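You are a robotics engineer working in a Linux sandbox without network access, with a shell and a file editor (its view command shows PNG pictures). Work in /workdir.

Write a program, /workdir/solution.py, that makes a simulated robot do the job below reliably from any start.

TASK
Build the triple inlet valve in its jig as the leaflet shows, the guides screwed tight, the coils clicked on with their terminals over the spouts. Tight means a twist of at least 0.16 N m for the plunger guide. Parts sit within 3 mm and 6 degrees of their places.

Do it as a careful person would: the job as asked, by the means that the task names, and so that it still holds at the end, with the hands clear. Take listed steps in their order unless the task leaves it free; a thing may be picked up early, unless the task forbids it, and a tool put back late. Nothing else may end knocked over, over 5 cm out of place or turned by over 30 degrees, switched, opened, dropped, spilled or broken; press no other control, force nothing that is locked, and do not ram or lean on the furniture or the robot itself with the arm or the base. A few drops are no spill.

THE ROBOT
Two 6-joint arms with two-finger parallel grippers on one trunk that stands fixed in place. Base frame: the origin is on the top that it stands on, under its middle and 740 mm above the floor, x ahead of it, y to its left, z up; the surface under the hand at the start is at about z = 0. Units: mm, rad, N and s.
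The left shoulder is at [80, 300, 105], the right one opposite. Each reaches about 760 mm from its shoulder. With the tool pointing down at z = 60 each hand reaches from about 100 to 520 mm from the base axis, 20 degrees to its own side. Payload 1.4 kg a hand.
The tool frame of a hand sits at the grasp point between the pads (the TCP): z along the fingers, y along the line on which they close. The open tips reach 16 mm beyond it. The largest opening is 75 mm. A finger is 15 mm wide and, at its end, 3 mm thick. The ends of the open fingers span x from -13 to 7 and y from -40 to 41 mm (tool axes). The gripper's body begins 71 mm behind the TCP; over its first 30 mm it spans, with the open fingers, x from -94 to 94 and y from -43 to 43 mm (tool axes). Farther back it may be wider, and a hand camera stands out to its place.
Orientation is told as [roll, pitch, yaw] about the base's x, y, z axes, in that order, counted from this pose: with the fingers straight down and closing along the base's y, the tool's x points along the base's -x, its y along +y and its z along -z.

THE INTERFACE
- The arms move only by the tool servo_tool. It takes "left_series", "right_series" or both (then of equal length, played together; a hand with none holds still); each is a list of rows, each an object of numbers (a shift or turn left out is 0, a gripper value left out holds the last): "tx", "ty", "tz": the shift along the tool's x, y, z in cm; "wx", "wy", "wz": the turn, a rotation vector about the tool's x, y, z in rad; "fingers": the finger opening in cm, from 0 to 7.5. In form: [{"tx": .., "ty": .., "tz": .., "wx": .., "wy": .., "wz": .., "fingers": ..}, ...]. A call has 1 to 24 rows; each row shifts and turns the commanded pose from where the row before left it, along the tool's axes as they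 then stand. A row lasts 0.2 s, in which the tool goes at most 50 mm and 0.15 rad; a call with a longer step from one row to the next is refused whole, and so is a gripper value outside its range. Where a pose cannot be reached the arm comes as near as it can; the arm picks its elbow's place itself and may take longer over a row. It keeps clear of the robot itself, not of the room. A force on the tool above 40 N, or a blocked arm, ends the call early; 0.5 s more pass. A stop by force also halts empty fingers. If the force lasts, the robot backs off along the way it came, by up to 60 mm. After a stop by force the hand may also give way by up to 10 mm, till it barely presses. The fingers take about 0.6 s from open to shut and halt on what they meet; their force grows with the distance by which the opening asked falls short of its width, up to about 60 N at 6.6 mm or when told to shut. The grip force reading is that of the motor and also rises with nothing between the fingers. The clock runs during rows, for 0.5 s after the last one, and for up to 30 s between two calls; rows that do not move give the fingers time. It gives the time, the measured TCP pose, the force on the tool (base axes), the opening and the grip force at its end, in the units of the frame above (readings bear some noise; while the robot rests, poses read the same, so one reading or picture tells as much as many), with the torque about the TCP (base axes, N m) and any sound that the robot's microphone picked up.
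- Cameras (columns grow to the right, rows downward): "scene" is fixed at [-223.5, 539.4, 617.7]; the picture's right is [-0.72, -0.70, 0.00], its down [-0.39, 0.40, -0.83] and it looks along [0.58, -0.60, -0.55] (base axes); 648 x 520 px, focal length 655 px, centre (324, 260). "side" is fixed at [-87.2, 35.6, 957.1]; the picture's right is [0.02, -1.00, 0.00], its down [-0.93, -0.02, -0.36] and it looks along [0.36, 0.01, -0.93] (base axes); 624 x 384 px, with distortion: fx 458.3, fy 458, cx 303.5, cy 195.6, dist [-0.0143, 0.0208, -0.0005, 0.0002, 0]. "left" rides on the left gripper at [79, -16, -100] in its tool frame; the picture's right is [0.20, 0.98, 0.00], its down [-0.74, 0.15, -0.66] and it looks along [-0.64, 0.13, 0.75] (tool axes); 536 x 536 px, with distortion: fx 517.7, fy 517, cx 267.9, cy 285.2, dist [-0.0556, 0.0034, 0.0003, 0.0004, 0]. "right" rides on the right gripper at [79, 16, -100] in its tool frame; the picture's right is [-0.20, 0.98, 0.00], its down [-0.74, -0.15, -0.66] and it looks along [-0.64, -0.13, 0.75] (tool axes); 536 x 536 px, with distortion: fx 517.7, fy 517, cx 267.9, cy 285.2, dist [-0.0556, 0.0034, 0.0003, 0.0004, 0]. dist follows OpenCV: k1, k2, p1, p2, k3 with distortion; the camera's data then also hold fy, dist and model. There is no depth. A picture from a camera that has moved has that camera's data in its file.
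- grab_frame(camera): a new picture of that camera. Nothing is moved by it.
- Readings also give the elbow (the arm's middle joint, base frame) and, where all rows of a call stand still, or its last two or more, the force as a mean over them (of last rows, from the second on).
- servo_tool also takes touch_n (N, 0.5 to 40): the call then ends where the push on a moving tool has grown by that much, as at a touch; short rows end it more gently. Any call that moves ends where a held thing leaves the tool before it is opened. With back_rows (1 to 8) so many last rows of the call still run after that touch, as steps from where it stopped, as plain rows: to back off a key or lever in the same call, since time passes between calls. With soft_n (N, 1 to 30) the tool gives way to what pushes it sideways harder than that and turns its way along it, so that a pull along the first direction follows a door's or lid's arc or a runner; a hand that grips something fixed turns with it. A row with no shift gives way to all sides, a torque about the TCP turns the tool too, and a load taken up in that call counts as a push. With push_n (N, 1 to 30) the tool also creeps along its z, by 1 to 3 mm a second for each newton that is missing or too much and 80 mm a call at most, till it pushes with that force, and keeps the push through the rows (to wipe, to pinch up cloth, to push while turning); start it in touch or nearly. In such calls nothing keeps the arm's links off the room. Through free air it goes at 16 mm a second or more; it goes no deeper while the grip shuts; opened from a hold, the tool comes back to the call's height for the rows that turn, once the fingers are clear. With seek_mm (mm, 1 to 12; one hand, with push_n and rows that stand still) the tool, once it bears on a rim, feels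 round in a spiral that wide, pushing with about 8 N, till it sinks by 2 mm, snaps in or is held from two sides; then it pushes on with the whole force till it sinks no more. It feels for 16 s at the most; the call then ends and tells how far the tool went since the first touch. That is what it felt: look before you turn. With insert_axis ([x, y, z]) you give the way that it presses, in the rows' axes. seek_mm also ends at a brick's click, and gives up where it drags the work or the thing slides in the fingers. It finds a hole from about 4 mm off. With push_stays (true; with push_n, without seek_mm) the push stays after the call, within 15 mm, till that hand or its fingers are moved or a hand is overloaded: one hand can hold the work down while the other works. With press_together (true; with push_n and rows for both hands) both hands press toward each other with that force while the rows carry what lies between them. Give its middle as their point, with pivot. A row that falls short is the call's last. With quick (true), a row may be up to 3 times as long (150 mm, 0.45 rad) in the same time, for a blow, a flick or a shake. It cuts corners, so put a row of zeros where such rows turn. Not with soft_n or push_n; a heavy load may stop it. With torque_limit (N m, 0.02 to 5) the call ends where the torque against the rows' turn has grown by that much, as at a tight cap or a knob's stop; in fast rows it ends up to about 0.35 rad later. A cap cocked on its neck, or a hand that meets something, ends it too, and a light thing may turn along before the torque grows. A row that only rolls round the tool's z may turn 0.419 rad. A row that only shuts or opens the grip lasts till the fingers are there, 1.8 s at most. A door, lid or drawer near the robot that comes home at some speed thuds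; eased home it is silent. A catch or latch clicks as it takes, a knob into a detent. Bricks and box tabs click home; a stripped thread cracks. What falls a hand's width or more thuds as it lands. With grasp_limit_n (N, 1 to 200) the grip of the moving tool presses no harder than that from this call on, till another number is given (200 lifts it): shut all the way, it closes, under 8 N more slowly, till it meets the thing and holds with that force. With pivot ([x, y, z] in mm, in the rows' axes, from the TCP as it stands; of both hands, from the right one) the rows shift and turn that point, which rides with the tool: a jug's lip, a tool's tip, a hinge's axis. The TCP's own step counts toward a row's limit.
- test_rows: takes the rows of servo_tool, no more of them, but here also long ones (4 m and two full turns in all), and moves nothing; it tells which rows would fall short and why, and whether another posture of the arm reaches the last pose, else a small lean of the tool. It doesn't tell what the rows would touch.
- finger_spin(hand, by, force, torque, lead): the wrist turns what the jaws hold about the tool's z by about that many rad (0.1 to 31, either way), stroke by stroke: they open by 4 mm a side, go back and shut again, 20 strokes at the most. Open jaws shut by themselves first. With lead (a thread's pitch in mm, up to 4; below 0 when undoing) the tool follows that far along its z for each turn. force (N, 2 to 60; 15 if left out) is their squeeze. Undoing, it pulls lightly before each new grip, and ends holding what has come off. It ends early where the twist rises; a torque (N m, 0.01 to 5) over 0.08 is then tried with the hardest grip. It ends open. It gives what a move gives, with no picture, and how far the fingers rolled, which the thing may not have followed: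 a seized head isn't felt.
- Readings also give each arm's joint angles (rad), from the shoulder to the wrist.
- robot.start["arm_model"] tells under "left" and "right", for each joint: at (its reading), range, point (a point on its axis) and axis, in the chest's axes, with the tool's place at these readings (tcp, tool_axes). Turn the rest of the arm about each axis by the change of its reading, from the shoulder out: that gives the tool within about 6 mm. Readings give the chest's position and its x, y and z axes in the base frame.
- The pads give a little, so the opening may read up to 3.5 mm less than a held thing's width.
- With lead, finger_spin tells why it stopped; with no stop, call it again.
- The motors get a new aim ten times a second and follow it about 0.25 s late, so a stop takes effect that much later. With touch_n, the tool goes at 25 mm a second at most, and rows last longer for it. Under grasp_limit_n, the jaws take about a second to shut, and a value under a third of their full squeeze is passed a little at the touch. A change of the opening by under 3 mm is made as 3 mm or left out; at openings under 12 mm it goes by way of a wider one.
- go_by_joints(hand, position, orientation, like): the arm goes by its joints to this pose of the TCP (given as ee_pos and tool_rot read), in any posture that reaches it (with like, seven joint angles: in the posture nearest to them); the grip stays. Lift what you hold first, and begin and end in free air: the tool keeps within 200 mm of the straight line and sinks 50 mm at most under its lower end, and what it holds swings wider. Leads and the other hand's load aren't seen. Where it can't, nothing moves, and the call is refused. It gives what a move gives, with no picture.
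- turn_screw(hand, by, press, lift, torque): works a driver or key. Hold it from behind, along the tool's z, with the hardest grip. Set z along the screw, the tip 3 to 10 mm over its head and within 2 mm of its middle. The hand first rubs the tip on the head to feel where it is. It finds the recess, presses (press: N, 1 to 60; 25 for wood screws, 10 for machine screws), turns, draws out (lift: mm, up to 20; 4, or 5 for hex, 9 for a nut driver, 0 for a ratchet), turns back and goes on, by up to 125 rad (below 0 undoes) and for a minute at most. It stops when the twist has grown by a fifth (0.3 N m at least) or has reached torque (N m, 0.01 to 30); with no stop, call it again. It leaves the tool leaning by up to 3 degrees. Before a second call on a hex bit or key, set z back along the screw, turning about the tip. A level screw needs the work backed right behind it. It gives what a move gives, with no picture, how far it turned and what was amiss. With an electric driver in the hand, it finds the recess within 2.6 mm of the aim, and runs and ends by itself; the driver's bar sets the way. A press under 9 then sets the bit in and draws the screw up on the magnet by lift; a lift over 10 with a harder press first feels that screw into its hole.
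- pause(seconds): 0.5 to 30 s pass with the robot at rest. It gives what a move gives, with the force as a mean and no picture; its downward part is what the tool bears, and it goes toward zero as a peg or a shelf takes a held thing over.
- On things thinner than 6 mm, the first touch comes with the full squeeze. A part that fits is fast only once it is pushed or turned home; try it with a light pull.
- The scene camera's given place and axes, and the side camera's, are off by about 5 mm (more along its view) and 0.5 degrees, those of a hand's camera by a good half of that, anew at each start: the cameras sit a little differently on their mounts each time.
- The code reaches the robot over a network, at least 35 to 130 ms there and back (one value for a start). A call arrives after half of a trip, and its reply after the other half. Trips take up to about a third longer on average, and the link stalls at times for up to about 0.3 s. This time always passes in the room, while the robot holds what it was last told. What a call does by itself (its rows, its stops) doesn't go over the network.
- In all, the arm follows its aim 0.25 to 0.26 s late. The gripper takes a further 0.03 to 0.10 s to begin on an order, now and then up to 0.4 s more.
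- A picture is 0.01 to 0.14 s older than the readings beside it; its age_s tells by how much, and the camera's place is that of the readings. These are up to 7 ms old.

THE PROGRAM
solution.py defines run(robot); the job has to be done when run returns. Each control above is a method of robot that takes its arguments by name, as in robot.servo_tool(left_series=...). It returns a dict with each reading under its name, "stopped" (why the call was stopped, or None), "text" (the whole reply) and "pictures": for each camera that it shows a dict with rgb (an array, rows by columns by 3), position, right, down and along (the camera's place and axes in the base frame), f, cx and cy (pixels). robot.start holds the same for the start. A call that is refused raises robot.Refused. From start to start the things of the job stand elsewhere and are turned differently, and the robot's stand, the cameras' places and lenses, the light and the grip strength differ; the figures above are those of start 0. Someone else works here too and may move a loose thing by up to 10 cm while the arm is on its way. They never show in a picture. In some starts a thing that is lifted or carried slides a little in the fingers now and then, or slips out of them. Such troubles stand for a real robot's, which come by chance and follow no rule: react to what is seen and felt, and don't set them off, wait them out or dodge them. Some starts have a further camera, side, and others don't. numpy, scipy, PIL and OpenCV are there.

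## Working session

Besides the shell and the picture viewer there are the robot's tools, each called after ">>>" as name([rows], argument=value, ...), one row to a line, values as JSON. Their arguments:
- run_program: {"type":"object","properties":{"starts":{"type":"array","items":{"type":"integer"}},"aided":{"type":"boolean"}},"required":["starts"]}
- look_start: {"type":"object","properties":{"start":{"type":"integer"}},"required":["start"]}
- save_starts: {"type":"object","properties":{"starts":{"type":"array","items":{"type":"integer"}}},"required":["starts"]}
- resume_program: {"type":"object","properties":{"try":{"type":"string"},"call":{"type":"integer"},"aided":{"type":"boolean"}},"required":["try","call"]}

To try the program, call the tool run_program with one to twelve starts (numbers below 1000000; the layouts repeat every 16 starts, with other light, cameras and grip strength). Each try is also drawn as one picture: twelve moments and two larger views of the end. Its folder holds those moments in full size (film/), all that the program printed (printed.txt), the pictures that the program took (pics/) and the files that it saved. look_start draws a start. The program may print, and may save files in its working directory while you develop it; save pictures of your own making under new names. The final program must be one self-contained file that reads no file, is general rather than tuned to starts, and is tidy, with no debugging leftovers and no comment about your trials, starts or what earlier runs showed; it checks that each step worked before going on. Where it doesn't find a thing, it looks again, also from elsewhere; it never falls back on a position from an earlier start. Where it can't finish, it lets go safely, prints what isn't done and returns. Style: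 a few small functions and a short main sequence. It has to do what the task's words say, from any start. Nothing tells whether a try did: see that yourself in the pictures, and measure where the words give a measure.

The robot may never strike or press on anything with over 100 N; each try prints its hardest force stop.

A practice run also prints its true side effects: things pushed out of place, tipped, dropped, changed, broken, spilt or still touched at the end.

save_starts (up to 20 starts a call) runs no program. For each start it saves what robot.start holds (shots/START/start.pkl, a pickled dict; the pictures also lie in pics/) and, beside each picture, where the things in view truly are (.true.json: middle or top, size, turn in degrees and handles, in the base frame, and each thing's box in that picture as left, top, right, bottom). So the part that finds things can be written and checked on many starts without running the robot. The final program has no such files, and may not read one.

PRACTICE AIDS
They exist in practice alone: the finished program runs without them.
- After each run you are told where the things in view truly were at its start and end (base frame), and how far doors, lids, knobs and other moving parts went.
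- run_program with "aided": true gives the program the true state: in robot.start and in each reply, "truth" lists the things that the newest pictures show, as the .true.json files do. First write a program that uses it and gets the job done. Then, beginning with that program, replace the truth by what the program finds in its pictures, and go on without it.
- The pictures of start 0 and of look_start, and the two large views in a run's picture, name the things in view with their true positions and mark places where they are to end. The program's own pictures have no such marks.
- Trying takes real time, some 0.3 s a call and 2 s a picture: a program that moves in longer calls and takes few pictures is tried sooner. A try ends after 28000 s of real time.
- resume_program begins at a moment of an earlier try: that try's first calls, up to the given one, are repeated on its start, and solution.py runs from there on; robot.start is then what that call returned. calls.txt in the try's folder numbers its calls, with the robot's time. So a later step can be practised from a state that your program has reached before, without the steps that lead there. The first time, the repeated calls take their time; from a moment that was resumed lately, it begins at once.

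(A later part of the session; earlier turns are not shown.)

```bash
cd /workdir && cat src/f_arm.py src/g_room.py
```

```text
# ---------------------------------------------------------------- what is known, and how well

class Belief:
    """One Kalman filter over the errors of the arms' models and of the things' poses."""

    def __init__(self):
        self.cov, self.owners = np.zeros((0, 0)), []

    def add(self, owner, cov):
        owner.slot = np.arange(len(cov)) + len(self.cov)
        self.cov = block_diag(self.cov, cov)
        self.owners.append(owner)

    def fade(self, slot, kept, cov):
        """Keeps only a share of what was learnt of some errors; they tend to the covariance `cov`."""
        kept = np.broadcast_to(kept, len(slot))
        self.cov[slot] *= kept[:, None]
        self.cov[:, slot] *= kept
        self.cov[np.ix_(slot, slot)] += cov * (1 - np.outer(kept, kept))

    def learn(self, H, before, after, change):
        """A pose that depends on the errors by H, of covariance `before`, was measured."""
        gain = self.cov @ H.T @ np.linalg.inv(before)
        self.cov -= gain @ (before - after) @ gain.T
        self.cov = (self.cov + self.cov.T) / 2
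        for owner in self.owners:
            owner.correct(gain[owner.slot] @ change)

    def pin(self, owner):
        """Takes a pose as exact from now on, so that all else is known relative to it."""
        H = np.eye(len(self.cov))[owner.slot]
        self.learn(H, H @ self.cov @ H.T, 1e-10 * np.eye(6), np.zeros(6))


# ---------------------------------------------------------------- the arms

BAND = np.array([4.5, 14, 13, 8, 8, 8]) / 1000
PLAY = np.radians([0.15, 0, 0, 0, 0.12, 0.08])
SCATTER = np.array([1.8, 2.6, 2.6, 2.0, 2.0, 2.2]) / 1000
SUBSETS = np.array(list(itertools.product((0, 1), repeat=6))[1:])
DRIFT = np.diag(np.radians([0.1, 0.07, 0.07, 0.12, 0.12, 0.15]) ** 2)


def row_of(move):
    return dict(zip(("tx", "ty", "tz", "wx", "wy", "wz"), np.r_[move[:3] / 10, move[3:]].tolist()))


def rows_between(a, b):
    move = as_step(inv(a) @ b)
    n = int(max(norm(move[:3]) / 48, norm(move[3:]) / 0.145)) + 1
    return [row_of(np.r_[turn(-move[3:] * i / n)[:3, :3] @ move[:3], move[3:]] / n) for i in range(n)]


class Arm:
    """An arm, with a model of how its true pose differs from its readings."""

    def __init__(self, robot, hand, belief):
        self.robot, self.hand, self.belief, self.chain = robot, hand, belief, Chain(robot.start, hand)
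        self.errors = np.zeros((5, 6))
        self.offset, self.sag, self.drift, self.stand, self.flange = self.errors
        self.sag[3:5] = 0.42 * DEG
        belief.add(self, block_diag(np.eye(6) * (2.2 * DEG) ** 2, np.eye(6) * (0.2 * DEG) ** 2, DRIFT,
                                    spread(5, 5, 5, 1.5, 1.5, 1.5), spread(1.5, 1.5, 1.5, 0.6, 0.6, 0.6)))
        self.play, self.lead = np.zeros(6), np.outer((-0.8, 0.8), BAND)
        self.q = self.load = self.grip = None
        self.read(robot.start)
        self.command, self.snapped, self.is_cramped, self.shunned = self.told, False, False, []
        self.mount = inv(self.told) @ View(robot.start["pictures"][hand]).pose

    def correct(self, change):
        self.errors += change.reshape(5, 6)

    def read(self, reply):
        axes = Rotation.from_euler("xyz", reply[self.hand + "_tool_rot"]).as_matrix()
        self.told = pose(axes, reply[self.hand + "_ee_pos"]) @ DOWN
        self.opening, self.reply = reply[self.hand + "_width"], reply
        self.pass_through(self.chain.solve(self.told))

    def pass_through(self, q):
        moved, self.q = (0 * q if self.q is None else q - self.q), q
        self.play = np.clip(self.play - moved, -PLAY, PLAY)
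        kept = np.exp(-abs(moved) / 0.08 - norm(moved) / 0.5)
        self.drift *= kept
        self.belief.fade(self.slot[12:18], kept, DRIFT)

    def torques(self, q):
        """What the hand's weight puts on the joints (N m)."""
        points, axes = self.chain.joints(q)
        return -0.011 * np.cross(axes, apply(self.chain.frames(q)[-1], (-44, 0, -105)) - points)[:, 2]

    def slack(self, q):
        """True angles less read ones."""
        return self.offset + self.sag * self.torques(q) + self.drift + self.play

    def frames(self, q):
        """The true frames of links and tool at the readings q."""
        found = [step(self.stand) @ T for T in self.chain.frames(q + self.slack(self.q))]
        return found[:-1] + [found[-1] @ step(self.flange)]

    @property
    def tool(self):
        return self.frames(self.q)[-1]

    def solve(self, tools):
        """The readings at which the tool truly has these poses."""
        return self.chain.solve(inv(step(self.stand)) @ tools @ inv(step(self.flange))) - self.slack(self.q)

    def sensitivity(self):
        """The tool's step for a change of each of the errors."""
        J = self.chain.jacobian(self.q + self.slack(self.q))
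        return np.c_[J, J * self.torques(self.q), J, adjoint(inv(self.tool)), np.eye(6)]

    def call(self, rows, **options):
        """Runs some rows; tells whether they ran to their end."""
        self.read(self.robot.servo_tool(**{self.hand + "_series": rows}, **options))
        self.snapped |= "snap" in self.reply["text"]
        stopped, fell_short = self.reply["stopped"], "out of reach" in self.reply["text"]
        if stopped or fell_short:
            self.command = self.told
        if fell_short and not stopped:
            self.hold_still()
        return not (stopped or fell_short)

    def hold_still(self):
        """Commands the pose that the arm has, so that it is known again where the next rows begin."""
        place, axes, angles = (self.reply[self.hand + key] for key in ("_ee_pos", "_tool_rot", "_joint angles"))
        with contextlib.suppress(self.robot.Refused):
            self.read(self.robot.go_by_joints(hand=self.hand, position=place, orientation=axes, like=angles))

    def send(self, postures, then=(), **options):
        """Commands the postures one after the other, and then some plain rows."""
        poses = [self.command, *self.chain.frames(np.array(postures))[-1]]
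        rows, self.command = [row for a, b in zip(poses, poses[1:]) for row in rows_between(a, b)] + [*then], poses[-1]
        return all(self.call(rows[i:i + 24], **options) for i in range(0, len(rows), 24))

    def led(self, ways):
        """What a command has to run ahead of joints that move these ways, for their friction."""
        return np.where(ways > 0, self.lead[1], np.where(ways < 0, self.lead[0], self.lead.mean(0)))

    def meets_itself(self, commands):
        """Asks the robot, where the arm is cramped, whether it would refuse these commands."""
        if not self.is_cramped:
            return False
        some = np.linspace(0, len(commands) - 1, min(len(commands), 24)).round().astype(int)
        poses = [self.command, *self.chain.frames(np.array(commands)[some])[-1]]
        rows = [row_of(as_step(inv(a) @ b)) for a, b in zip(poses, poses[1:])]
        try:
            return "would meet" in self.robot.test_rows(**{self.hand + "_series": rows})["text"]
        except self.robot.Refused:
            return True

    def learn_lead(self, ways):
        lag = (self.chain.solve(self.command) - self.q).clip(-2.5 * BAND, 2.5 * BAND)
        self.lead += 0.3 * (lag - self.lead) * [ways < 0, ways > 0]

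    def follow(self, path, pace=32.0, free=True, **options):
        """Goes through the postures, by at most `pace` mm a row, easing in and out."""
        corners = np.array([self.q, *path])
        fine = np.vstack([np.linspace(a, b, 20, endpoint=False) for a, b in zip(corners, corners[1:])] + [path[-1]])
        places = self.chain.frames(fine)[-1][:, :3, 3]
        way = np.r_[0, np.cumsum(np.maximum(norm(np.diff(places, axis=0)), 290 * norm(np.diff(fine, axis=0))) + 1e-9)]
        n = int(way[-1] / pace) + 3
        marks = np.cumsum(np.minimum(np.arange(1, n + 1), np.arange(n, 0, -1)).clip(max=3))
        postures = np.transpose([np.interp(marks / marks[-1] * way[-1], way, angles) for angles in fine.T])
        moves = np.diff([self.q, *postures], axis=0)
        for least in (0.003, 0.02, np.inf):
            ways = moves * (abs(moves).sum(0) > least)
            commands = postures + self.led(ways)
            if not self.meets_itself(commands):
                break
        for q in postures[:-1] if free else ():
            self.pass_through(q)
        whole = self.send([*commands, commands[-1]], **options)
        if whole and free:
            self.learn_lead(ways[-1])
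        return whole

    def glide(self, goal, pace=12.0, free=True):
        """Moves the tool straight to a pose."""
        start, move = self.tool, as_step(inv(self.tool) @ goal)
        path = self.solve(np.array([start @ step(move * share) for share in np.linspace(0.25, 1, 4)]))
        if self.chain.leeway(path).min() < -0.025 or not self.follow(path, pace, free):
            raise Trouble("the hand could not go where it should")

    def settle(self, goal, across=0.5, along=1.0, point=(0, 0, 16), tries=8):
        """Nudges the fewest joints till a point of the tool is within these distances of its goal."""
        scale = np.array([across, across, along, 1.0 * DEG, 1.0 * DEG, 1.2 * DEG])
        kick = np.full(6, 0.4)
        for _ in range(tries):
            weigh = adjoint(shift(*-apply(self.tool, point)) @ self.tool) / scale[:, None]
            error, J = weigh @ as_step(inv(self.tool) @ goal), weigh @ self.chain.jacobian(self.q)
            if max(norm(error[:2]), *abs(error[2:])) < 1:
                break
            moves = np.linalg.pinv(J * SUBSETS[:, None]) @ error * SUBSETS
            move = moves[np.argmin(norm(moves @ J.T - error) ** 2 + SUBSETS @ (norm(J.T) * SCATTER) ** 2)]
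            ways, before = np.sign(move), self.q
            aim = before + move + ways * (PLAY + ways * self.play) + self.led(ways)
            nudge = [aim + ways * kick * BAND, aim, aim]
            if self.meets_itself(nudge) or not self.send(nudge):
                break
            self.learn_lead(ways)
            stuck = (self.q - before) * ways < np.minimum(abs(move) / 2, 0.002)
            kick = np.where(stuck, kick + 0.5, 0.4)

    def set_fingers(self, opening, squeeze=None):
        """Opens or shuts the fingers, with the joints unloaded so that they do not creep meanwhile."""
        rows = [{"fingers": max(opening, 0) / 10}, {"tx": 0.0}]
        options = {"grasp_limit_n": squeeze} if squeeze else {}
        if not self.send([self.q + self.led(0)] * 2, rows, **options):
            self.call(rows, **options)


# ---------------------------------------------------------------- the work cell and the room in it

def beads(a, b, radius, gap=None):
    """Spheres (x, y, z, radius) along a line."""
    centres = np.linspace(a, b, int(np.ceil(norm(np.subtract(a, b)) / (gap or radius))) + 1)
    return np.c_[centres, np.full(len(centres), radius)]


def moved(T, spheres):
    centres = apply(T, spheres[:, :3])
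    return np.concatenate([centres, np.broadcast_to(spheres[:, 3:], centres.shape[:-1] + (1,))], -1)


def gaps_between(spheres, others):
    """For each row of `spheres` its least distance from `others` (one set, or one for each row)."""
    a, b = spheres[..., :3], others[..., :3]
    squares = (a ** 2).sum(-1)[..., None] + (b ** 2).sum(-1)[..., None, :] - 2 * a @ np.swapaxes(b, -1, -2)
    return (np.sqrt(squares.clip(0)) - spheres[..., 3:] - others[..., None, :, 3]).min((-1, -2))


def hand_spheres(arm, opening):
    camera = arm.mount[:3, 3] + (2, 0, -3)
    found = [beads((-44, 0, -112), (-44, 0, -130), 31), beads((-15, 0, -115), camera, 13), beads(camera, camera, 17)]
    found += [beads((x, -30, -84), (x, 30, -84), 14, 25) for x in (-80, -56, -32, -8)]
    for z, back, radius in ((14.3, -6, 1.7), (8, -11.5, 2.2), (0, -18.5, 3), (-11, -28, 4), (-24, -39, 6.5),
                            (-42, -54, 10), (-66, -94, 10)):
        for y in (radius + opening / 2, -radius - opening / 2):
            found.append(beads((back + radius, y, z), (8 - radius, y, z), radius, 2.4 * radius + 2))
    return np.vstack(found)


LINKS = (beads((0, 0, -70), (15, 0, 0), 52), beads((45, 0, 0), (264, 0, 0), 36, 30),
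         np.vstack([beads((0, 0, 0), (55, 0, 50), 52), beads((100, 0, 45), (252, 0, 0), 38)]),
         beads((10, 0, 30), (74, 0, 42), 38), beads((0, 0, 0), (20, 0, 0), 33))
POLE = np.vstack([beads((0, 0, 15), (0, 0, 40), 62), beads((0, 0, 75), (0, 0, 75), 48),
                  beads((-12, 0, 120), (-190, 0, 560), 30)])


def gaps_to_feet(cell, spheres):
    """Like gaps_between, for the boxes round the arms' feet that the robot's own guard keeps the hands out of."""
    feet = np.array([arm.chain.base * (1, 1, 0) for arm in cell.arms])
    beyond = abs(spheres[..., :3] - feet[:, None, None]) - (36, 100, 53)
    return (norm(beyond.clip(0)) + beyond.max(-1).clip(max=0) - spheres[..., 3] - 5).min((0, 2))


def link_spheres(frames):
    return [moved(T, spheres) for T, spheres in zip(frames, LINKS)]


def folded(arm, swing):
    """A tightly folded posture, swung outward, with the hand above everything on the table."""
    return np.array([swing * np.sign(arm.chain.base[1]), -2.05, 2.0, 1.35, 0, 0])


def parked(arm):
    """The posture in which an arm leaves the most room to the other one."""
    return folded(arm, 50 * DEG) + (0, 0.38, -0.33, 0.1, 0, 0)


class Thing:
    """A thing and its pose: in the room, or in the tool's frame while an arm holds it."""

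    def __init__(self, kind, at, cov, belief):
        self.kind, self.pose, self.source, self.belief = kind, at, at, belief
        self.holder, self.done, self.covers = None, False, []
        belief.add(self, cov)

    def correct(self, change):
        self.pose = self.pose @ step(change)

    def put(self, at, cov):
        self.pose = at
        self.belief.fade(self.slot, 0.0, cov)

    @property
    def world(self):
        return self.holder.tool @ self.pose if self.holder else self.pose

    @property
    def squashed(self):
        return self.kind.upright is DIAPHRAGM and self.holder is not None

    @property
    def parts(self):
        """The thing's model; rubber is squashed between the fingers."""
        if not self.squashed:
            return self.kind.parts
        squash, across = np.eye(4), self.pose[1, :3]
        squash[:3, :3] -= np.outer(across, across) * np.clip(1 - (self.holder.opening + 0.4) / 12, 0, 0.6)
        return placed(squash, self.kind.parts)

    @property
    def stirs(self):
        """How the thing may have moved since its last picture: covariances, and how much better each has to fit."""
        if self.holder:
            to_thing, down = adjoint(inv(self.pose) @ shift(z=10)), np.r_[self.world[2, :3], 0, 0, 0]
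            usual, pivoted = (to_thing @ cov @ to_thing.T for cov in
                              (spread(0.15, 0.08, 0.25, 0.15, 0.5, 0.3), spread(1.2, 0.6, 2, 1.2, 10, 2.4)))
            return [(usual, 1), (3 * usual + 25 * np.outer(down, down), 1.15), (pivoted, 1.4)]
        usual = spread(0.4, 0.4, 0.03, 0.05, 0.05, 0.3) * bool(self.kind.grips)
        return [(usual, 1), (64 * usual, 1.15)][:1 + (usual.any() and self.kind is not PLUNGER)]

    @property
    def middle(self):
        return apply(self.world, self.kind.middle)

    def distance(self, points):
        """How far points lie outside the thing, at the least."""
        points = apply(inv(self.world), np.atleast_2d(points))
        gaps = outside(self.kind.planes, points)
        near = gaps < 20
        gaps[near] = np.maximum(gaps[near], np.min([outside(planes, points[near]) for planes in self.kind.pieces], 0))
        return gaps


UNKNOWN_HEIGHT = 35.0  # kept free over the table while parts are unaccounted for
STRAY_HEIGHT = 16.0  # kept free on every journey, as someone may have moved a part


class Cell:
    """The robot and everything that is known around it."""

    def __init__(self, robot):
        self.robot, self.belief, self.things = robot, Belief(), []
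        self.arms = [Arm(robot, hand, self.belief) for hand in ("left", "right")]
        self.lost, self.hints, self.failures, self.results = [], [], [], {}
        self.floor, self.margins, self.dice = UNKNOWN_HEIGHT, 1.0, np.random.default_rng(0)

    def add(self, kind, at, cov):
        self.things.append(Thing(kind, at, cov, self.belief))
        return self.things[-1]

    def all(self, *kinds):
        return [thing for thing in self.things if thing.kind in kinds]

    def lose(self, thing):
        """Notes that a thing has to be looked for, near where it was last."""
        self.things.remove(thing)
        self.things, thing.done = self.things + thing.covers, False
        self.lost.append((thing.kind.upright, thing.middle * (1, 1, 0)))

    def other(self, arm):
        return self.arms[arm is self.arms[0]]

    def bounds(self):
        """The corners of the space that is taken to be free of walls."""
        places = np.array([(0, -470, 0), (570, 470, 0)] + [t.middle for t in self.things if t.kind.grips])
        return np.r_[places.min(0)[:2] - (400, 135), self.floor], places.max(0) + (120, 135, 1000)


def clearance(cell, arm, q, opening, without=(), floor=0.0):
    """For an array of postures, the distances to what the robot guards, the other arm, the pole and the room."""
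    frames, other = arm.frames(q), cell.other(arm)
    hand = hand_spheres(arm, opening)
    if arm.load and arm.load not in without:
        hand = np.vstack([hand, np.pad(apply(arm.load.pose, arm.load.kind.skin), ((0, 0), (0, 1)))])
    as_read, hand, links = moved(arm.chain.frames(q)[-1], hand), moved(frames[-1], hand), link_spheres(frames)
    spheres = np.concatenate([hand, *links[1:]], 1)
    resting = other.frames(parked(other))
    resting = np.vstack([*link_spheres(resting), moved(resting[-1], hand_spheres(other, 75)[::3] + (0, 0, 0, 10))])
    guarded = np.minimum(gaps_to_feet(cell, as_read), gaps_between(hand, np.concatenate(links[:2], 1)))
    to_robot = guarded, gaps_between(spheres, resting), gaps_between(spheres, POLE)
    low, high = cell.bounds()
    low[2] = max(low[2], floor)
    least = (np.minimum(spheres[..., :3] - low, high - spheres[..., :3]) - spheres[..., 3:]).min((1, 2))
    owner, spheres = np.repeat(np.arange(len(q)), spheres.shape[1]), spheres.reshape(-1, 4)
    for thing in cell.things:
        if not thing.holder and thing not in without:
            near = np.flatnonzero(spheres[:, 2] - spheres[:, 3] < thing.middle[2] + thing.kind.size + 30)
            near = near[norm(spheres[near, :3] - thing.middle) - spheres[near, 3] < thing.kind.size + 30]
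            gaps = thing.distance(spheres[near, :3]) - spheres[near, 3] - 8 * (thing.kind is LEAFLET)
            np.minimum.at(least, owner[near], gaps)
    return np.array([*to_robot, least])


def pose_costs(cell, arm, tools, opening, rise=0.0, without=(), margin=2.5):
    """How awkward each tool pose is, with the way up from it; infinite where it cannot be taken."""
    flat = tools.reshape(-1, 4, 4)
    q = np.array([arm.solve(shift(z=z) @ flat) for z in ((0, rise / 2, rise) if rise else (0,))])
    leeway, room = arm.chain.leeway(q).min(0), np.zeros((len(flat), 4))
    able = np.flatnonzero(leeway > 0.03)
    for some in np.array_split(able, len(able) // 300 + 1) if len(able) else ():
        room[some] = np.min([clearance(cell, arm, row[some], opening, without) for row in q], 0).T
    costs = (((0.22 - leeway).clip(0) / 0.1) ** 2 + norm((np.add(margin, (9, 17, 12, 9)) - room).clip(0) / 3) ** 2
             + 12 * (1 + flat[:, 2, 2]) + 0.15 * q[0, :, 5] ** 2
             + sum(cost * np.exp(-(norm(q - posture).min(0) / near) ** 2) for posture, near, cost in arm.shunned))
    return np.where((room + (5, -8, 0, 0)).min(1) > margin, costs, np.inf).reshape(tools.shape[:-2])


def is_refused(cell, arm, path):
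    """Whether the robot's own guard would stop an arm on this way; notes if the way is cramped."""
    corners = [arm.q, *path]
    q = np.vstack([np.linspace(a, b, 24 // len(path) + 1)[1:] for a, b in zip(corners, corners[1:])])
    arm.is_cramped = clearance(cell, arm, q, arm.opening)[:3].min() < 35
    return arm.meets_itself(q)


def routes(cell, arm, goal):
    """Yields ever longer ways to the goal that are well clear of everything, from lazily checked road maps."""
    ends = np.array([arm.q, goal])
    cramped = clearance(cell, arm, ends, arm.opening, floor=STRAY_HEIGHT)[:, None] - 3

    def roomy(q):
        wanted = np.min(cramped + 55 * norm(q[:, None, :5] - ends[:, :5]), -1).clip(max=8 + 16 * cell.margins)
        in_range = arm.chain.leeway(q) > min(arm.chain.leeway(ends).min() - 0.01, 0.02)
        return in_range & (clearance(cell, arm, q, arm.opening, floor=STRAY_HEIGHT) > wanted).all(0)

    for count, scatter in ((0, 0), (60, 0.15), (150, 0.35), (250, 0.7)):
        nodes = arm.q + cell.dice.uniform(-0.4, 1.4, (count, 1)).clip(0, 1) * (goal - arm.q)
        nodes += scatter * (cell.dice.normal(size=(count, 6)) - (0, 0.6, 0.3, 0, 0, 0))
        nodes = np.vstack([ends, nodes[roomy(nodes)] if count else nodes])
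        lengths, checked = norm(nodes[:, None] - nodes) + 0.3, set()
        for _ in range(250):
            before = dijkstra(lengths, indices=1, return_predecessors=True)[1]
            if before[0] < 0:
                break
            route = [0]
            while route[-1] != 1:
                route.append(before[route[-1]])
            for a, b in zip(route, route[1:]):
                if (a, b) not in checked and not roomy(np.linspace(*nodes[[a, b]], int(lengths[a, b] / 0.04))).all():
                    break
                checked.add((a, b))
            else:
                yield nodes[route[1:]]
                a, b = route[:2] if is_refused(cell, arm, nodes[route[1:2]]) else route[-2:]
            lengths[a, b] = lengths[b, a] = 0


def go_to(cell, arm, goal, sink=0.0):
    """Takes an arm to a posture from which its hand can go straight down by `sink`."""
    bottom = arm.solve(shift(z=-sink) @ arm.frames(goal)[-1])
    onward = [bottom + arm.led(np.trunc((bottom - goal) / 0.02))] if sink else []
    for path in itertools.islice(routes(cell, arm, goal), 12 * (arm.chain.leeway(goal) > -0.02)):
        if not is_refused(cell, arm, [*path, *onward]):
            if not all(arm.follow([q]) for q in path):
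                raise Trouble("the arm was stopped on its way")
            return
    arm.shunned += [(goal, 0.33, 3), (goal, 0.025, 25 * (1 - cell.margins))]
    raise Unreachable("there is no free way for the arm")


def travel(cell, arm, goal, sink=0.0):
    """Like go_to, with the other arm parked first."""
    other = cell.other(arm)
    if norm(other.q - parked(other)) > 0.15:
        go_to(cell, other, parked(other))
    if norm(arm.q - goal) > 0.01:
        go_to(cell, arm, goal, sink)
```

```bash
cd /workdir && cat src/k_handle.py src/e_chain.py
```

```text
# ---------------------------------------------------------------- picking and placing

def opening_for(cell, grip):
    return grip.width + 6 + 9 * cell.margins


def rise_for(kind):
    """How far the hand has to rise from a grip for its fingers to clear the thing."""
    return kind.height - apply(kind.grips[0].holds[0], 16 * Z)[2] + 20


def grip_costs(cell, thing, places, rise=0.0, without=(), kind=None):
    """Costs [place, arm, hold, spin] of holding the thing at these places."""
    kind = kind or thing.kind
    spun, rise = np.array(places)[:, None, None] @ kind.spins, max(rise, rise_for(kind))
    return np.stack([np.concatenate([
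        pose_costs(cell, arm, spun @ grip.holds[:, None], opening_for(cell, grip), rise, [thing, *without], grip.margin)
        + grip.bother for grip in kind.grips], 1) for arm in cell.arms], 1)


def seat_costs(cell, thing, places, rise, without=(), kind=None):
    """Like grip_costs, where only the usual grip will do."""
    costs = grip_costs(cell, thing, places, rise, without, kind)
    costs[:, :, len((kind or thing.kind).grips[0].holds):] = np.inf
    return costs


def neighbours(cell, thing):
    """The large things next to a thing, which help to measure it."""
    return [t for t in cell.all(JIG, RACK, BODY) if t is not thing and norm(t.middle - thing.middle) < t.kind.size + 10]


def reach_for(cell, arm, thing, grip, hold):
    """Brings the open fingers down round a thing, to `hold` in the thing's frame."""
    kind, arm.grip = thing.kind, grip
    arm.set_fingers(opening_for(cell, grip))
    travel(cell, arm, arm.solve(shift(z=rise_for(kind)) @ thing.pose @ hold), rise_for(kind))
    for height in (rise_for(kind) - 14, 0):
        if not look(cell, arm, *neighbours(cell, thing), thing)[-1]:
            cell.lose(thing)
            raise Trouble("the " + kind.name + " is not where it was")
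        if not height and cell.margins < 1:
            arm.settle(shift(z=rise_for(kind) - 14) @ thing.pose @ hold, 0.8, 2)
        arm.glide(shift(z=height) @ thing.pose @ hold)


def is_gripping(arm):
    return arm.grip.width / 3 - 0.5 < arm.opening < arm.grip.width + 3


def close_on(cell, arm, thing, hold, within=0.9):
    """Shuts the fingers on a thing; once more if the hand has crept meanwhile."""
    opening = arm.opening
    for tries_left in (2, 1, 0):
        look(cell, arm, *neighbours(cell, thing), thing)
        arm.settle(thing.pose @ hold, within, within)
        arm.set_fingers(0, arm.grip.squeeze)
        if not is_gripping(arm):
            raise Trouble("the fingers did not close on the " + thing.kind.name)
        if not tries_left or abs((arm.tool - thing.pose @ hold)[2, 3]) < 2 * within:
            return
        arm.set_fingers(opening)


def put_in_hand(thing, held):
    thing.put(held, adjoint(inv(held)) @ spread(0.8, 0.3, 0.8, 1, 1.5, 2) @ adjoint(inv(held)).T)


def pick(cell, arm, thing, grip, hold):
    reach_for(cell, arm, thing, grip, hold)
    close_on(cell, arm, thing, hold)
    arm.load, thing.holder, thing.source = thing, arm, thing.pose
    put_in_hand(thing, step(as_step(inv(arm.tool) @ thing.pose @ hold) * (1, 0, 1, 0, 1, 0)) @ inv(hold))
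    arm.glide(shift(z=rise_for(thing.kind)) @ arm.tool, 9)
    check_hold(cell, arm)


def check_hold(cell, arm, *others):
    """Measures the held thing, and the others, in one picture; returns the kinds that are missed among those."""
    held, *seen = look(cell, arm, arm.load, *others)
    if held is False or not is_gripping(arm):
        raise Trouble("the " + arm.load.kind.name + " is no longer as it was gripped")
    return {other.kind for other, is_there in zip(others, seen) if is_there is False}


def release(arm):
    """Opens the fingers a little; less so if they meet something, lest they take it along."""
    arm.set_fingers(arm.grip.width + 9)
    if arm.opening < arm.grip.width + 7:
        arm.set_fingers(arm.opening - 3.2)


def let_go(arm, at, cov, rise, kind=None):
    thing = arm.load
    release(arm)
    arm.load, thing.holder, thing.kind = None, None, kind or thing.kind
    thing.put(at, cov)
    arm.glide(shift(z=rise) @ arm.tool, 9)


def free_spots(cell, thing, count):
    """Some places on the table that lie well within reach and away from everything else."""
    spots = np.c_[cell.dice.uniform((110, -430), (430, 430), (600, 2)), np.full(600, 5.0)]
    reaches = np.array([norm(spots[:, :2] - arm.chain.base[:2]) for arm in cell.arms]).min(0)
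    room = np.min([t.distance(spots) for t in cell.things if t is not thing] + [norm(spots) - 110], 0) - thing.kind.size
    good = np.argsort((50 - room).clip(0) + (abs(reaches - 300) - 90).clip(0), kind="stable")[:count]
    return [shift(*spot[:2]) for spot in spots[good[room[good] > 15]]]


def around(spots, count):
    return [spot @ turn(Z * yaw) for spot in spots for yaw in np.arange(count) * 2 * np.pi / count]


def fetch(cell, thing, places, there):
    """Picks a thing up for one of the places, whose grip costs are `there`; returns arm, place and spin.

    Where no grip suits both ends, the thing is first moved to a spot from which one does."""
    kind = thing.kind
    for _ in range(4):
        here = grip_costs(cell, thing, [thing.pose])
        goals, ends, costs = places, there, here.min(-1) + there.min(-1)
        if costs.min() > there.min() + here.min() + 7 or np.isinf(costs.min()):
            spots = around(free_spots(cell, thing, 12), 1 if kind.is_round else 8)
            via = grip_costs(cell, thing, spots)
            onward = (via.min(-1) + there.min((0, -1))).min((1, 2), keepdims=True)
            relay = here.min(-1) + via.min(-1) + onward.clip(max=200) + 5
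            if relay.min() < costs.min():
                goals, ends, costs = spots, via, relay
        if np.isinf(costs.min()):
            raise Unreachable("the " + kind.name + " cannot be gripped where it is")
        place, side, which = best(costs)
        arm, start, (grip, hold) = cell.arms[side], kind.spins[here[0, side, which].argmin()], kind.holds[which]
        spin = kind.spins[ends[place, side, which].argmin()] @ inv(start)
        pick(cell, arm, thing, grip, start @ hold)
        if goals is places:
            return arm, place, spin
        set_down(cell, arm, goals[place] @ spin)
    raise Trouble("the " + kind.name + " cannot be brought to its place")


def set_down(cell, arm, place, kind=None, rests=None):
    """Puts the held thing on the table; it may come to rest otherwise than it is let go."""
    thing, rise = arm.load, rise_for(kind or arm.load.kind)
    travel(cell, arm, arm.solve(shift(z=rise) @ place @ inv(thing.pose)), rise)
    look(cell, arm, thing, *cell.all(JIG))
    arm.glide(shift(z=8) @ place @ inv(thing.pose))
    arm.glide(shift(z=-0.5) @ place @ inv(thing.pose), 4, free=False)
    let_go(arm, place if rests is None else rests, spread(4, 4, 0.2, 0.2, 0.2, 4), rise, kind)


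# ---------------------------------------------------------------- arm geometry

class Chain:
    """An arm's links. Angles: swing, shoulder, elbow and wrist pitch (downward), wrist tilt, roll."""
    AXES = np.array([Z, Y, Y, Y, Z, X])

    def __init__(self, start, hand):
        told, used = start["arm_model"][hand], [0, 1, 3, 4, 5, 6]
        chest = pose(np.transpose(start["chest axes"]), start["chest position"])
        points, axes = apply(chest, told["point"])[used], np.array(told["axis"])[used] @ chest[:3, :3].T
        tool = chest @ pose(Rotation.from_matrix(np.transpose(told["tool_axes"])).as_matrix(), told["tcp"])
        wrist = points[5] + axes[5] * (axes[5] @ (points[4] - points[5]))
        self.base = np.r_[points[0, :2], points[1, 2]]
        self.lengths = np.r_[0, norm(np.diff([self.base, *points[1:4], wrist], axis=0)), 0]
        self.tool = pose(np.c_[-Z, Y, X]) @ shift(*-apply(inv(tool), wrist))
        q = self.solve(tool)
        senses = np.sign(np.sum(self.joints(q)[1] * axes, 1))[:, None]
        self.low, self.high = np.sort(q[:, None] + senses * (told["range"] - np.c_[told["at"]])[used]).T

    def frames(self, q):
        """The frames of the six links and of the tool, for an array of postures."""
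        found = [shift(*self.base)]
        for length, axis, angles in zip(self.lengths, self.AXES, np.moveaxis(q, -1, 0)):
            found.append(found[-1] @ shift(length) @ turns(axis, angles))
        return found[1:] + [found[-1] @ self.tool]

    def joints(self, q):
        """A point on each joint's axis, and its direction."""
        links = np.array(self.frames(q)[:6])
        return links[:, :3, 3], np.einsum("jab,jb->ja", links[:, :3, :3], self.AXES)

    def jacobian(self, q):
        """The tool's step, in its own frame, for a turn of each joint."""
        tool, (points, axes) = self.frames(q)[-1], self.joints(q)
        return np.c_[np.cross(axes, tool[:3, 3] - points) @ tool[:3, :3], axes @ tool[:3, :3]].T

    def solve(self, tools):
        """The postures that give these tool poses; an elbow angle of 0 means out of reach."""
        flange = tools @ inv(self.tool)
        x, y, z = np.moveaxis(flange[..., :3, 3] - self.base, -1, 0)
        _, offset, upper, fore, hand, _ = self.lengths
        swing = np.arctan2(y, x)
        R = turns(Z, -swing) @ flange
        pitch = np.arctan2(-R[..., 2, 0], R[..., 0, 0])
        out, down = np.hypot(x, y) - offset - hand * np.cos(pitch), -z - hand * np.sin(pitch)
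        elbow = np.arccos(np.clip((out ** 2 + down ** 2 - upper ** 2 - fore ** 2) / (2 * upper * fore), -1, 1))
        shoulder = np.arctan2(down, out) - np.arctan2(fore * np.sin(elbow), upper + fore * np.cos(elbow))
        return np.stack([swing, shoulder, elbow, pitch - shoulder - elbow, np.arcsin(R[..., 1, 0].clip(-1, 1)),
                         np.arctan2(-R[..., 1, 2], R[..., 1, 1])], -1)

    def leeway(self, q):
        """How far the postures are from the joints' limits, a straight elbow and a wrist over the base."""
        _, offset, upper, fore, hand, _ = self.lengths
        out = offset + np.cos(np.cumsum(q[..., 1:4], -1)) @ (upper, fore, hand)
        return np.min([(q - self.low).min(-1), (self.high - q).min(-1), q[..., 2] / 2 - 0.15, out / 300 - 0.25], 0)
```

```bash
cd /workdir && grep -n "pick right" runs/050_start488/log.txt | tail -1; tail -n 150 runs/050_start488/log.txt | cut -c1-260 | grep -v "^.\{14\} *test_rows  1: the arm would meet the other" | head -100
```

```text
663:[ 524   792s]  pick right diaphragm@[  2. 229.  10.]
[ 488   758s] free_hands
[ 489   759s]     test_rows ok
[ 491   762s]    fingers 75 -> 75.1 0.1 crept [ 1.14 -0.38 -1.04]
[ 491   762s] find_parts
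[ 491   762s] confirm valve body@[202. 200.  25.]
[ 492   762s]     test_rows ok
[ 493   763s]     test_rows ok
[ 497   770s]    see jig ok s=0.74  (0.2 0.5 -0.5 0.2 0.0 0.0)
[ 497   770s]    see valve bod ok s=0.69  (0.1 0.0 -0.1 0.0 -0.0 0.0)
[ 497   770s]     offset [0. 0. 0.] yaw -0.0
[ 497   770s] fetch diaphragm@[  2. 229.  10.]
[ 497   773s]  pick left diaphragm@[  2. 229.  10.]
[ 497   773s]   reach_for left diaphragm@[  2. 229.  10.]
[ 498   776s]      fingers 18.03515625 -> 18.0 0.0 crept [ 0.47 -0.42 -0.18]
[ 499   777s]       test_rows  16: the arm would meet the robot's body; short by 4.0 mm and 0.052 rad; no
[ 500   777s]       test_rows ok
[ 501   778s]       test_rows  18: the arm would meet the robot's body; short by 6.0 mm and 0.017 rad; no
[ 502   778s]       test_rows ok
[ 503   779s]       test_rows  18: the arm would meet the robot's body; short by 4.0 mm and 0.017 rad; no
[ 504   780s]       test_rows  18: the arm would meet the robot's body; short by 3.0 mm and 0.017 rad; no
[ 505   780s]       test_rows ok
[ 506   780s]       test_rows  18: the arm would meet the robot's body; short by 3.0 mm and 0.035 rad; no
[ 507   780s]       test_rows ok
[ 508   781s]       test_rows  16: the arm would meet the robot's body; short by 6.0 mm and 0.035 rad; no
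[ 509   781s]       test_rows ok
[ 510   782s]       test_rows  16: the arm would meet the robot's body; short by 8.0 mm and 0.087 rad; no
[ 511   782s]       test_rows  16: the arm would meet the robot's body; short by 13.0 mm and 0.087 rad; n
[ 512   782s]       test_rows ok
[ 513   783s]       test_rows  18: the arm would meet the robot's body; short by 9.0 mm and 0.035 rad; no
[ 514   783s]       test_rows ok
[ 515   783s]       test_rows  18: the arm would meet the robot's body; short by 5.0 mm and 0.035 rad; no
[ 516   783s]       test_rows ok
[ 517   784s]       test_rows  16: the arm would meet the robot's body; short by 11.0 mm and 0.105 rad; n
[ 518   784s]       test_rows ok
[ 519   784s]       test_rows  16: the arm would meet the robot's body; short by 7.0 mm and 0.035 rad; no
[ 519   784s]    !! TROUBLE in reach_for : there is no free way for the arm
[ 519   784s]   !! TROUBLE in pick : there is no free way for the arm
[ 519   784s]  !! TROUBLE in fetch : there is no free way for the arm
[ 519   784s] free_hands
[ 520   785s]     test_rows ok
[ 522   788s]    fingers 75 -> 74.7 0.2 crept [ 0.32 -0.21 -0.18]
[ 522   788s] find_parts
[ 522   788s] confirm valve body@[202. 200.  25.]
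[ 524   791s]    see jig ok s=0.73  (0.3 -0.4 -0.2 -0.1 -0.0 -0.0)
[ 524   791s]    see valve bod ok s=0.71  (0.1 0.1 -0.2 0.0 0.0 0.0)
[ 524   791s]     offset [0. 0. 0.] yaw -0.0
[ 524   791s] fetch diaphragm@[  2. 229.  10.]
[ 524   792s]  pick right diaphragm@[  2. 229.  10.]
[ 524   792s]   reach_for right diaphragm@[  2. 229.  10.]
[ 525   794s]      fingers 18.017578125 -> 18.4 0.0 crept [-0.38  0.29 -0.69]
[ 527   800s]       test_rows ok
[ 528   800s]       test_rows ok
[ 531   806s]       test_rows ok
[ 533   809s]      see diaphragm ok s=0.65  (1.3 0.2 1.7 0.1 -0.1 -0.1)
[ 534   809s]       test_rows ok
[ 535   811s]      glide [ -0. 224.  42.] err (-0.7 0.1 3.7 0.2 0.3 0.1) F [-0.4, 3.1, 1.9]
[ 536   812s]      see diaphragm ok s=0.64  (1.3 -0.8 1.1 0.1 -0.2 -0.1)
[ 537   812s]       test_rows  1: the arm would meet the robot's body; short by 6.0 mm and 0.017 rad; no 
[ 537   812s]      settle (-2.4 0.5 3.1 0.2 0.5 0.2) -> (-2.4 0.5 3.1 0.2 0.5 0.2) 1
[ 538   812s]       test_rows  2: the arm would meet the robot's body; short by 3.0 mm and 0.0 rad; no cl
[ 539   812s]       test_rows ok
[ 540   814s]      glide [  0. 223.  28.] err (-3.2 4.2 7.5 1.4 0.9 0.2) F [-0.4, 3.3, 3.0]
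[ 540   814s]   close_on right diaphragm@[  3. 229.  10.]
[ 541   815s]      see diaphragm ok s=0.55  (1.6 -0.1 -0.4 -0.1 -0.1 -0.0)
[ 542   815s]       test_rows  1: the arm would meet the robot's body; short by 5.0 mm and 0.035 rad; no 
[ 542   815s]      settle (-4.6 5.0 7.8 1.4 1.0 0.2) -> (-4.6 5.0 7.8 1.4 1.0 0.2) 1
[ 543   817s]      fingers 0 -> 0.0 43.9 crept [-0.96  1.2   1.86]
[ 543   817s]    !! TROUBLE in close_on : the fingers did not close on the diaphragm
[ 543   817s]   !! TROUBLE in pick : the fingers did not close on the diaphragm
[ 543   817s]  !! TROUBLE in fetch : the fingers did not close on the diaphragm
[ 543   817s] free_hands
[ 544   818s]    fingers 21 -> 20.9 0.0 crept [-0.72 -0.66  0.42]
[ 545   818s]     test_rows ok
[ 547   821s]    fingers 75 -> 75.1 0.0 crept [-0.3  -0.31 -1.18]
[ 547   821s] find_parts
[ 547   821s] confirm valve body@[202. 200.  25.]
[ 548   822s]     test_rows ok
[ 549   822s]     test_rows ok
[ 551   824s]     test_rows  3: the arm would meet the other arm; short by 6.0 mm and 0.017 rad; anothe
[ 552   824s]     test_rows  3: the arm would meet the other arm; short by 6.0 mm and 0.017 rad; anothe
[ 553   824s]     test_rows  3: the arm would meet the other arm; short by 18.0 mm and 0.035 rad; anoth
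[ 554   826s]     >> servo_tool {} None right hand out of reach, approached as far as the arm can: row 4 (row 4: the arm would meet the other arm; short by 20.0 mm and 0.035 rad)
[ 554   826s]  FOLLOW failed [ 1.79 -0.86  0.67  1.28 -0.3   0.42] -> [[-0.87 -1.67  1.67  1.45  0.    0.  ]] at [ 1.65 -0.89  0.73  1.28 -0.29  0.41] [1.651, 0.679, 0.0, 0.967, 1.04, 1.859, 0.408]
[ 554   826s]  !! TROUBLE in confirm : the arm was stopped on its way
[ 554   826s] free_hands
[ 555   826s]     test_rows  5: the arm would meet the other arm; short by 3.0 mm and 0.0 rad; no clear
[ 556   827s]     test_rows  5: the arm would meet the other arm; short by 3.0 mm and 0.0 rad; no clear
[ 557   827s]     test_rows ok
[ 558   829s]     >> servo_tool {} None right hand out of reach, approached as far as the arm can: row 12 (row 12: the arm would meet the other arm; short by 3.0 mm and 0.0 rad)
[ 559   830s] find_parts
[ 559   830s] confirm valve body@[202. 200.  25.]
[ 568   837s]     >> servo_tool {} None right hand out of reach, approached as far as the arm can: row 1 (row 1: the arm would meet the other arm; short by 11.0 mm and 0.017 rad)
[ 569   838s]  !! TROUBLE in confirm : the arm was stopped on its way
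[ 569   838s] free_hands
[ 569   838s] find_parts
[ 569   838s] confirm valve body@[202. 200.  25.]
[ 578   845s]     >> servo_tool {} None right hand out of reach, approached as far as the arm can: row 1 (row 1: the arm would meet the other arm; short by 12.0 mm and 0.017 rad)
[ 579   846s]  !! TROUBLE in confirm : the arm was stopped on its way
[ 579   846s] free_hands
[ 579   846s] find_parts
```

```bash
cd /workdir && cat src/d_parts.py; ls runs | awk -F_start '{ if ($2 % 16 == 8) print }' | tr '\n' ' '; ls dev | tr '\n' ' '
```

```text
# ---------------------------------------------------------------- the things of the job

PITCH = 55.0
ALONG_X = turn(Y * 90 * DEG)
ALONG_Y = turn(X * -90 * DEG)


def jig_model():
    """The plate with its label, cradles, screws and pin; the spouts are to point along -x."""
    parts = model(box((-49.6, 49.6), (-99.4, 99.4), (0, 8)), box((-48, -36), (-50, 50), (7, 8.05)))
    for s in (1, -1):
        bar = [(75.8, 8), (87.8, 8), (87.8, 20), (78.3, 20), (75.8, 17.4)]
        parts += model(Block([(x, s * y, z) for x in (-28.8, 28.8) for y, z in bar]))
        for t in (1, -1):
            cheek = [(16.8, 8), (28.8, 8), (28.8, 20), (19.3, 20), (16.8, 17.4)]
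            parts += model(Block([(t * x, s * y, z) for y in (66.8, 75.8) for x, z in cheek]))
            parts += placed(shift(t * 41, s * 91), model(rod(4.05, 7, 8.2, [2])))
    return parts + placed(shift(-24, -27.5), model(rod(4.95, 8, 19.7)))


def rack_model():
    parts = model(box((-62.4, 62.4), (-17.8, 17.8), (0, 15.8)))
    return parts + [(rod(4, 15, 15.85, [2]), shift(x)) for x in (-40, 0, 40)]


def body_model():
    cup = model(Lathe([(0, 10.5), (14.9, 10.5), (14.9, 24.8), (14.4, 24.9), (14.4, 32.5), (13.2, 33), (11.86, 33),
                       (11.86, 26), (0, 26)], [2, 6]))
    spout = model(Lathe([(0, 14), (5.35, 14), (5.35, 31.5), (6.2, 31.5), (4.85, 39.1), (0, 39.1)], [3, 4]))
    parts = model(box((-15.8, 15.8), (-75, 75), (0, 10.5)))
    for y in (-PITCH, 0, PITCH):
        parts += placed(shift(0, y), cup) + placed(shift(0, y, 7) @ inv(ALONG_X), spout)
    parts += placed(shift(0, 27.5, 13.3) @ ALONG_X, model(rod(12.5, 9.5, 35.7, [2]), rod(9, 35, 35.8, [2])))
    return parts + placed(shift(0, 0, 13.2) @ ALONG_Y, model(rod(9, -PITCH, PITCH, [])))


def diaphragm_model():
    return model(Lathe([(0, 1.6), (11.1, 1.6), (11.1, 3.3), (9.1, 3.3), (9.1, 4.45), (6, 4.45), (6, 18.8), (4.75, 19.2),
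                        (3.4, 18.3), (3.4, 10), (0, 10)], [1, 2, 4, 5, 6, 7]))


def plunger_model():
    """The lower end has a black band."""
    return model(Lathe([(0, 0), (2.3, 0), (3.15, 0.9), (3.15, 4.1), (3.15, 29.1), (2.3, 30.1), (0, 30.1)],
                       [2, 3, 4, 5]))


def guide_model():
    return model(Lathe([(0, 25), (7.5, 25), (7.5, 9.1), (16, 9.1), (16, 0), (17.9, 0), (18.5, 13.7), (10.25, 13.7),
                        (10.25, 24.1), (6, 24.1), (6, 49.4), (4.4, 51.1), (0, 51.1)], [2, 4, 5, 6, 7, 8, 10, 11]))


def coil_model():
    """The terminals point along -x."""
    parts = model(*(box((-12.4, 12.4), (-14.4, 14.4), zs) for zs in ((0, 0.6), (23.1, 23.6))),
                  rod(6.4, 23, 23.65, [2]), rod(13.1, 0.6, 23.1, [1]), box((-18.9, -10), (-7.8, 7.8), (9.3, 20.4)))
    for s in (1, -1):
        parts += model(box((-8.45, 8.45), (s * 13.4, s * 14.4), (0.6, 23.1)),
                       box((-27.1, -18.9), (s * 3.6, s * 4.4), (11.8, 17.5)))
    return parts


def leaflet_model():
    return model(Block([(x, y, z) for y in (-210, 210) for x, z in ((-96, 0), (96, 0), (0, 265))]))


FINGER = [(7.3, 0, 16), (7.3, 2.85, 16), (-4.65, 0, 16), (-4.65, 2.85, 16),
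          (7.55, 0.8, -10.9), (7.55, 7.4, -10.9), (-28.3, 0.8, -10.9), (-28.3, 3, -10.9),
          (8, 3, -48), (7.9, 22.4, -48), (-58.8, 2.85, -48), (-58.8, 10, -48),
          (8, 3, -68), (8, 30, -68), (-94, 3, -68), (-94, 12, -68)]
FINGERS = {side: model(*(Block(np.array(FINGER[i:i + 8]) * (1, side, 1), lines) for i, lines in
                         ((0, [(0, 1), (0, 2), (1, 5), (2, 6)]), (4, [(1, 5), (2, 6)]), (8, [])))) for side in (1, -1)}


def fingers_model(opening):
    return [part for side in (1, -1) for part in placed(shift(0, side * opening / 2), FINGERS[side])]


Grip = collections.namedtuple("Grip", "width squeeze holds bother margin")


def grips(width, squeeze, tips, middle, yaws, leans, bother=0.0):
    """Tool poses that hold the point `middle` of a part, with the lowest fingertip at the height `tips`."""
    holds = []
    for yaw, lean in itertools.product(np.radians(yaws), np.radians(leans)):
        beyond = (middle[2] - tips - 6 * abs(np.sin(lean))) / np.cos(lean)
        holds.append(shift(*middle) @ turn(Z * yaw) @ DOWN @ turn(Y * lean) @ shift(-0.5, 0, beyond - 16))
    return Grip(width, squeeze, np.array(holds), bother, min(2.5, tips - 2))


def planes_round(corners):
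    return np.unique(ConvexHull(corners).equations.round(3), axis=0)


def outside(planes, points):
    return (points @ planes[:, :3].T + planes[:, 3]).max(-1)


class Kind:
    """What is known of a sort of thing: its shape, and the grips that suit it, the usual one first."""

    def __init__(self, name, parts, *grips, is_round=False):
        self.name, self.parts, self.grips, self.is_round = name, parts, grips, is_round
        self.holds = [(grip, hold) for grip in grips for hold in grip.holds]
        self.upright, self.lie, self.rests = self, np.eye(4), [self]
        self.spins = turns(Z, np.radians(np.arange(0, 360, 15 if is_round else 360)))
        pieces = [apply(at, solid.corners) for solid, at in parts]
        corners = np.vstack(pieces)
        self.corners, self.planes = corners[ConvexHull(corners).vertices], planes_round(corners)
        self.skin = np.vstack([self.corners, *(along_line(a, b, 20)[0] for a, b in
                                               itertools.combinations(pieces[0], 2) if norm(a - b) > 100)])
        self.pieces = [planes_round(piece) for piece in pieces]
        self.middle = (corners.min(0) + corners.max(0)) / 2
        self.size, self.height = norm(corners - self.middle).max(), corners[:, 2].max()

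    def lying(self, tilt, along, height, *grips, spin=0):
        """Adds a way of lying: tipped toward x, with the point `along` its axis at this height over the origin."""
        lie = shift(z=height) @ turn(Y * tilt * DEG) @ turn(Z * spin * DEG) @ shift(z=-along)
        kind = Kind(self.name, placed(lie, self.parts), *grips)
        kind.upright, kind.lie = self, lie
        self.rests.append(kind)
        return kind


LEANS = (0, 10, -10, 20, -20, 30, -30, 40, -40)
JIG = Kind("jig", jig_model())
RACK = Kind("rack", rack_model())
LEAFLET = Kind("leaflet", leaflet_model())
BODY = Kind("valve body", body_model(), grips(29, 35, 24.5, 30 * Z, range(0, 360, 30), LEANS))
DIAPHRAGM = Kind("diaphragm", diaphragm_model(), grips(12, 3, 10.5, 15.5 * Z, [0], (*LEANS, 45, -45)),
                 grips(12, 3, 8, (4, 0, 13), [0], (30, 36, 42), 3), is_round=True)
PLUNGER = Kind("plunger", plunger_model(), grips(6, 20, 17, 24 * Z, [0], LEANS), is_round=True)
GUIDE = Kind("plunger guide", guide_model(), grips(20.5, 35, 16.5, 21.5 * Z, [0], LEANS), is_round=True)
COIL = Kind("coil", coil_model(), grips(28.8, 55, 8, 16 * Z, (0, 180), (*LEANS, 25, -25)),
            grips(40, 10, 9, (-7, 0, 15), (90, 270), LEANS, 8))
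STEEP = (*LEANS, 35, -35, 44, -44)
LYING_PLUNGER = PLUNGER.lying(90, 16, 3.15, grips(6, 20, 0.4, 3.15 * Z, (0, 180), (*STEEP, 48, -48)))
GUIDE.lying(109, 7, 20, grips(37, 25, 12, 20 * Z, (0, 180), STEEP),
            grips(12, 25, 5, (30, 0, 10), [0], (0, 10, 20, 30, 40), 8))
DIAPHRAGM.lying(108, 11, 8.1, grips(12, 3, 3, 8.1 * Z, (0, 180), STEEP))
COIL.lying(90, 12, 13.1, grips(28.8, 40, 5, 13 * Z, (0, 180), STEEP))
COIL.lying(90, 12, 14.4, grips(40, 10, 6, (0, -7, 14.4), (0, 180), STEEP), spin=90)
COIL.lying(90, 12, 14.4, grips(40, 10, 6, (0, 7, 14.4), (0, 180), STEEP), spin=-90)

020_start24 021_start8 025_start40 026_start8 027_start56 029_start72 031_start88 034_start104 035_start104 037_start120 037_start136 037_start152 037_start168 038_start24 038_start8 039_start184 039_start200 039_start216 039_start232 039_start248 040_start8 041_start264 041_start280 041_start296 041_start312 041_start328 043_start344 043_start360 043_start376 043_start392 043_start408 043_start424 046_start440 047_start456 049_start472 050_start488 base.py cal.pkl cal1.py cal2.py ed.py fing.py fing2.py fing3.py fingp.pkl fit2.py fitjig.py guard_p.pkl jigp.pkl joint.pkl l8.sh lib.py lm.py m.png m1.png m2.png mont.py ov.py pr.py pr2.py pr3.py pr4.py probe_f.pkl probe_rows.pkl rect.py room.py scene0.png scene1.png shapes.py sheet.py side0.png side1.png st.py steps.py stiff.py sum.sh sv.py sv2.py sv3.py sv4.py sv5.py sv6.py sv7.py t1.py t10.py t11.py t12.py t13.py t14.py t15.py t16.py t17.py t18.py t19.py t2.py t20.py t21.py t22.py t23.py t24.py t25.py t26.py t27.py t28.py t29.py t3.py t30.py t31.py t32.py t33.py t34.py t35.py t36.py t37.py t38.py t39.py t4.py t40.py t41.py t42.py t5.py t6.py t7.py t8.py t9.py unused.py ws.py x_droptest.py x_full.py x_log.py x_m2.py x_m3.py x_m4.py x_mech.py x_probe.py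 x_probe2.py x_probe3.py x_s1.py x_steps.py x_sync.py zoom.py 
```

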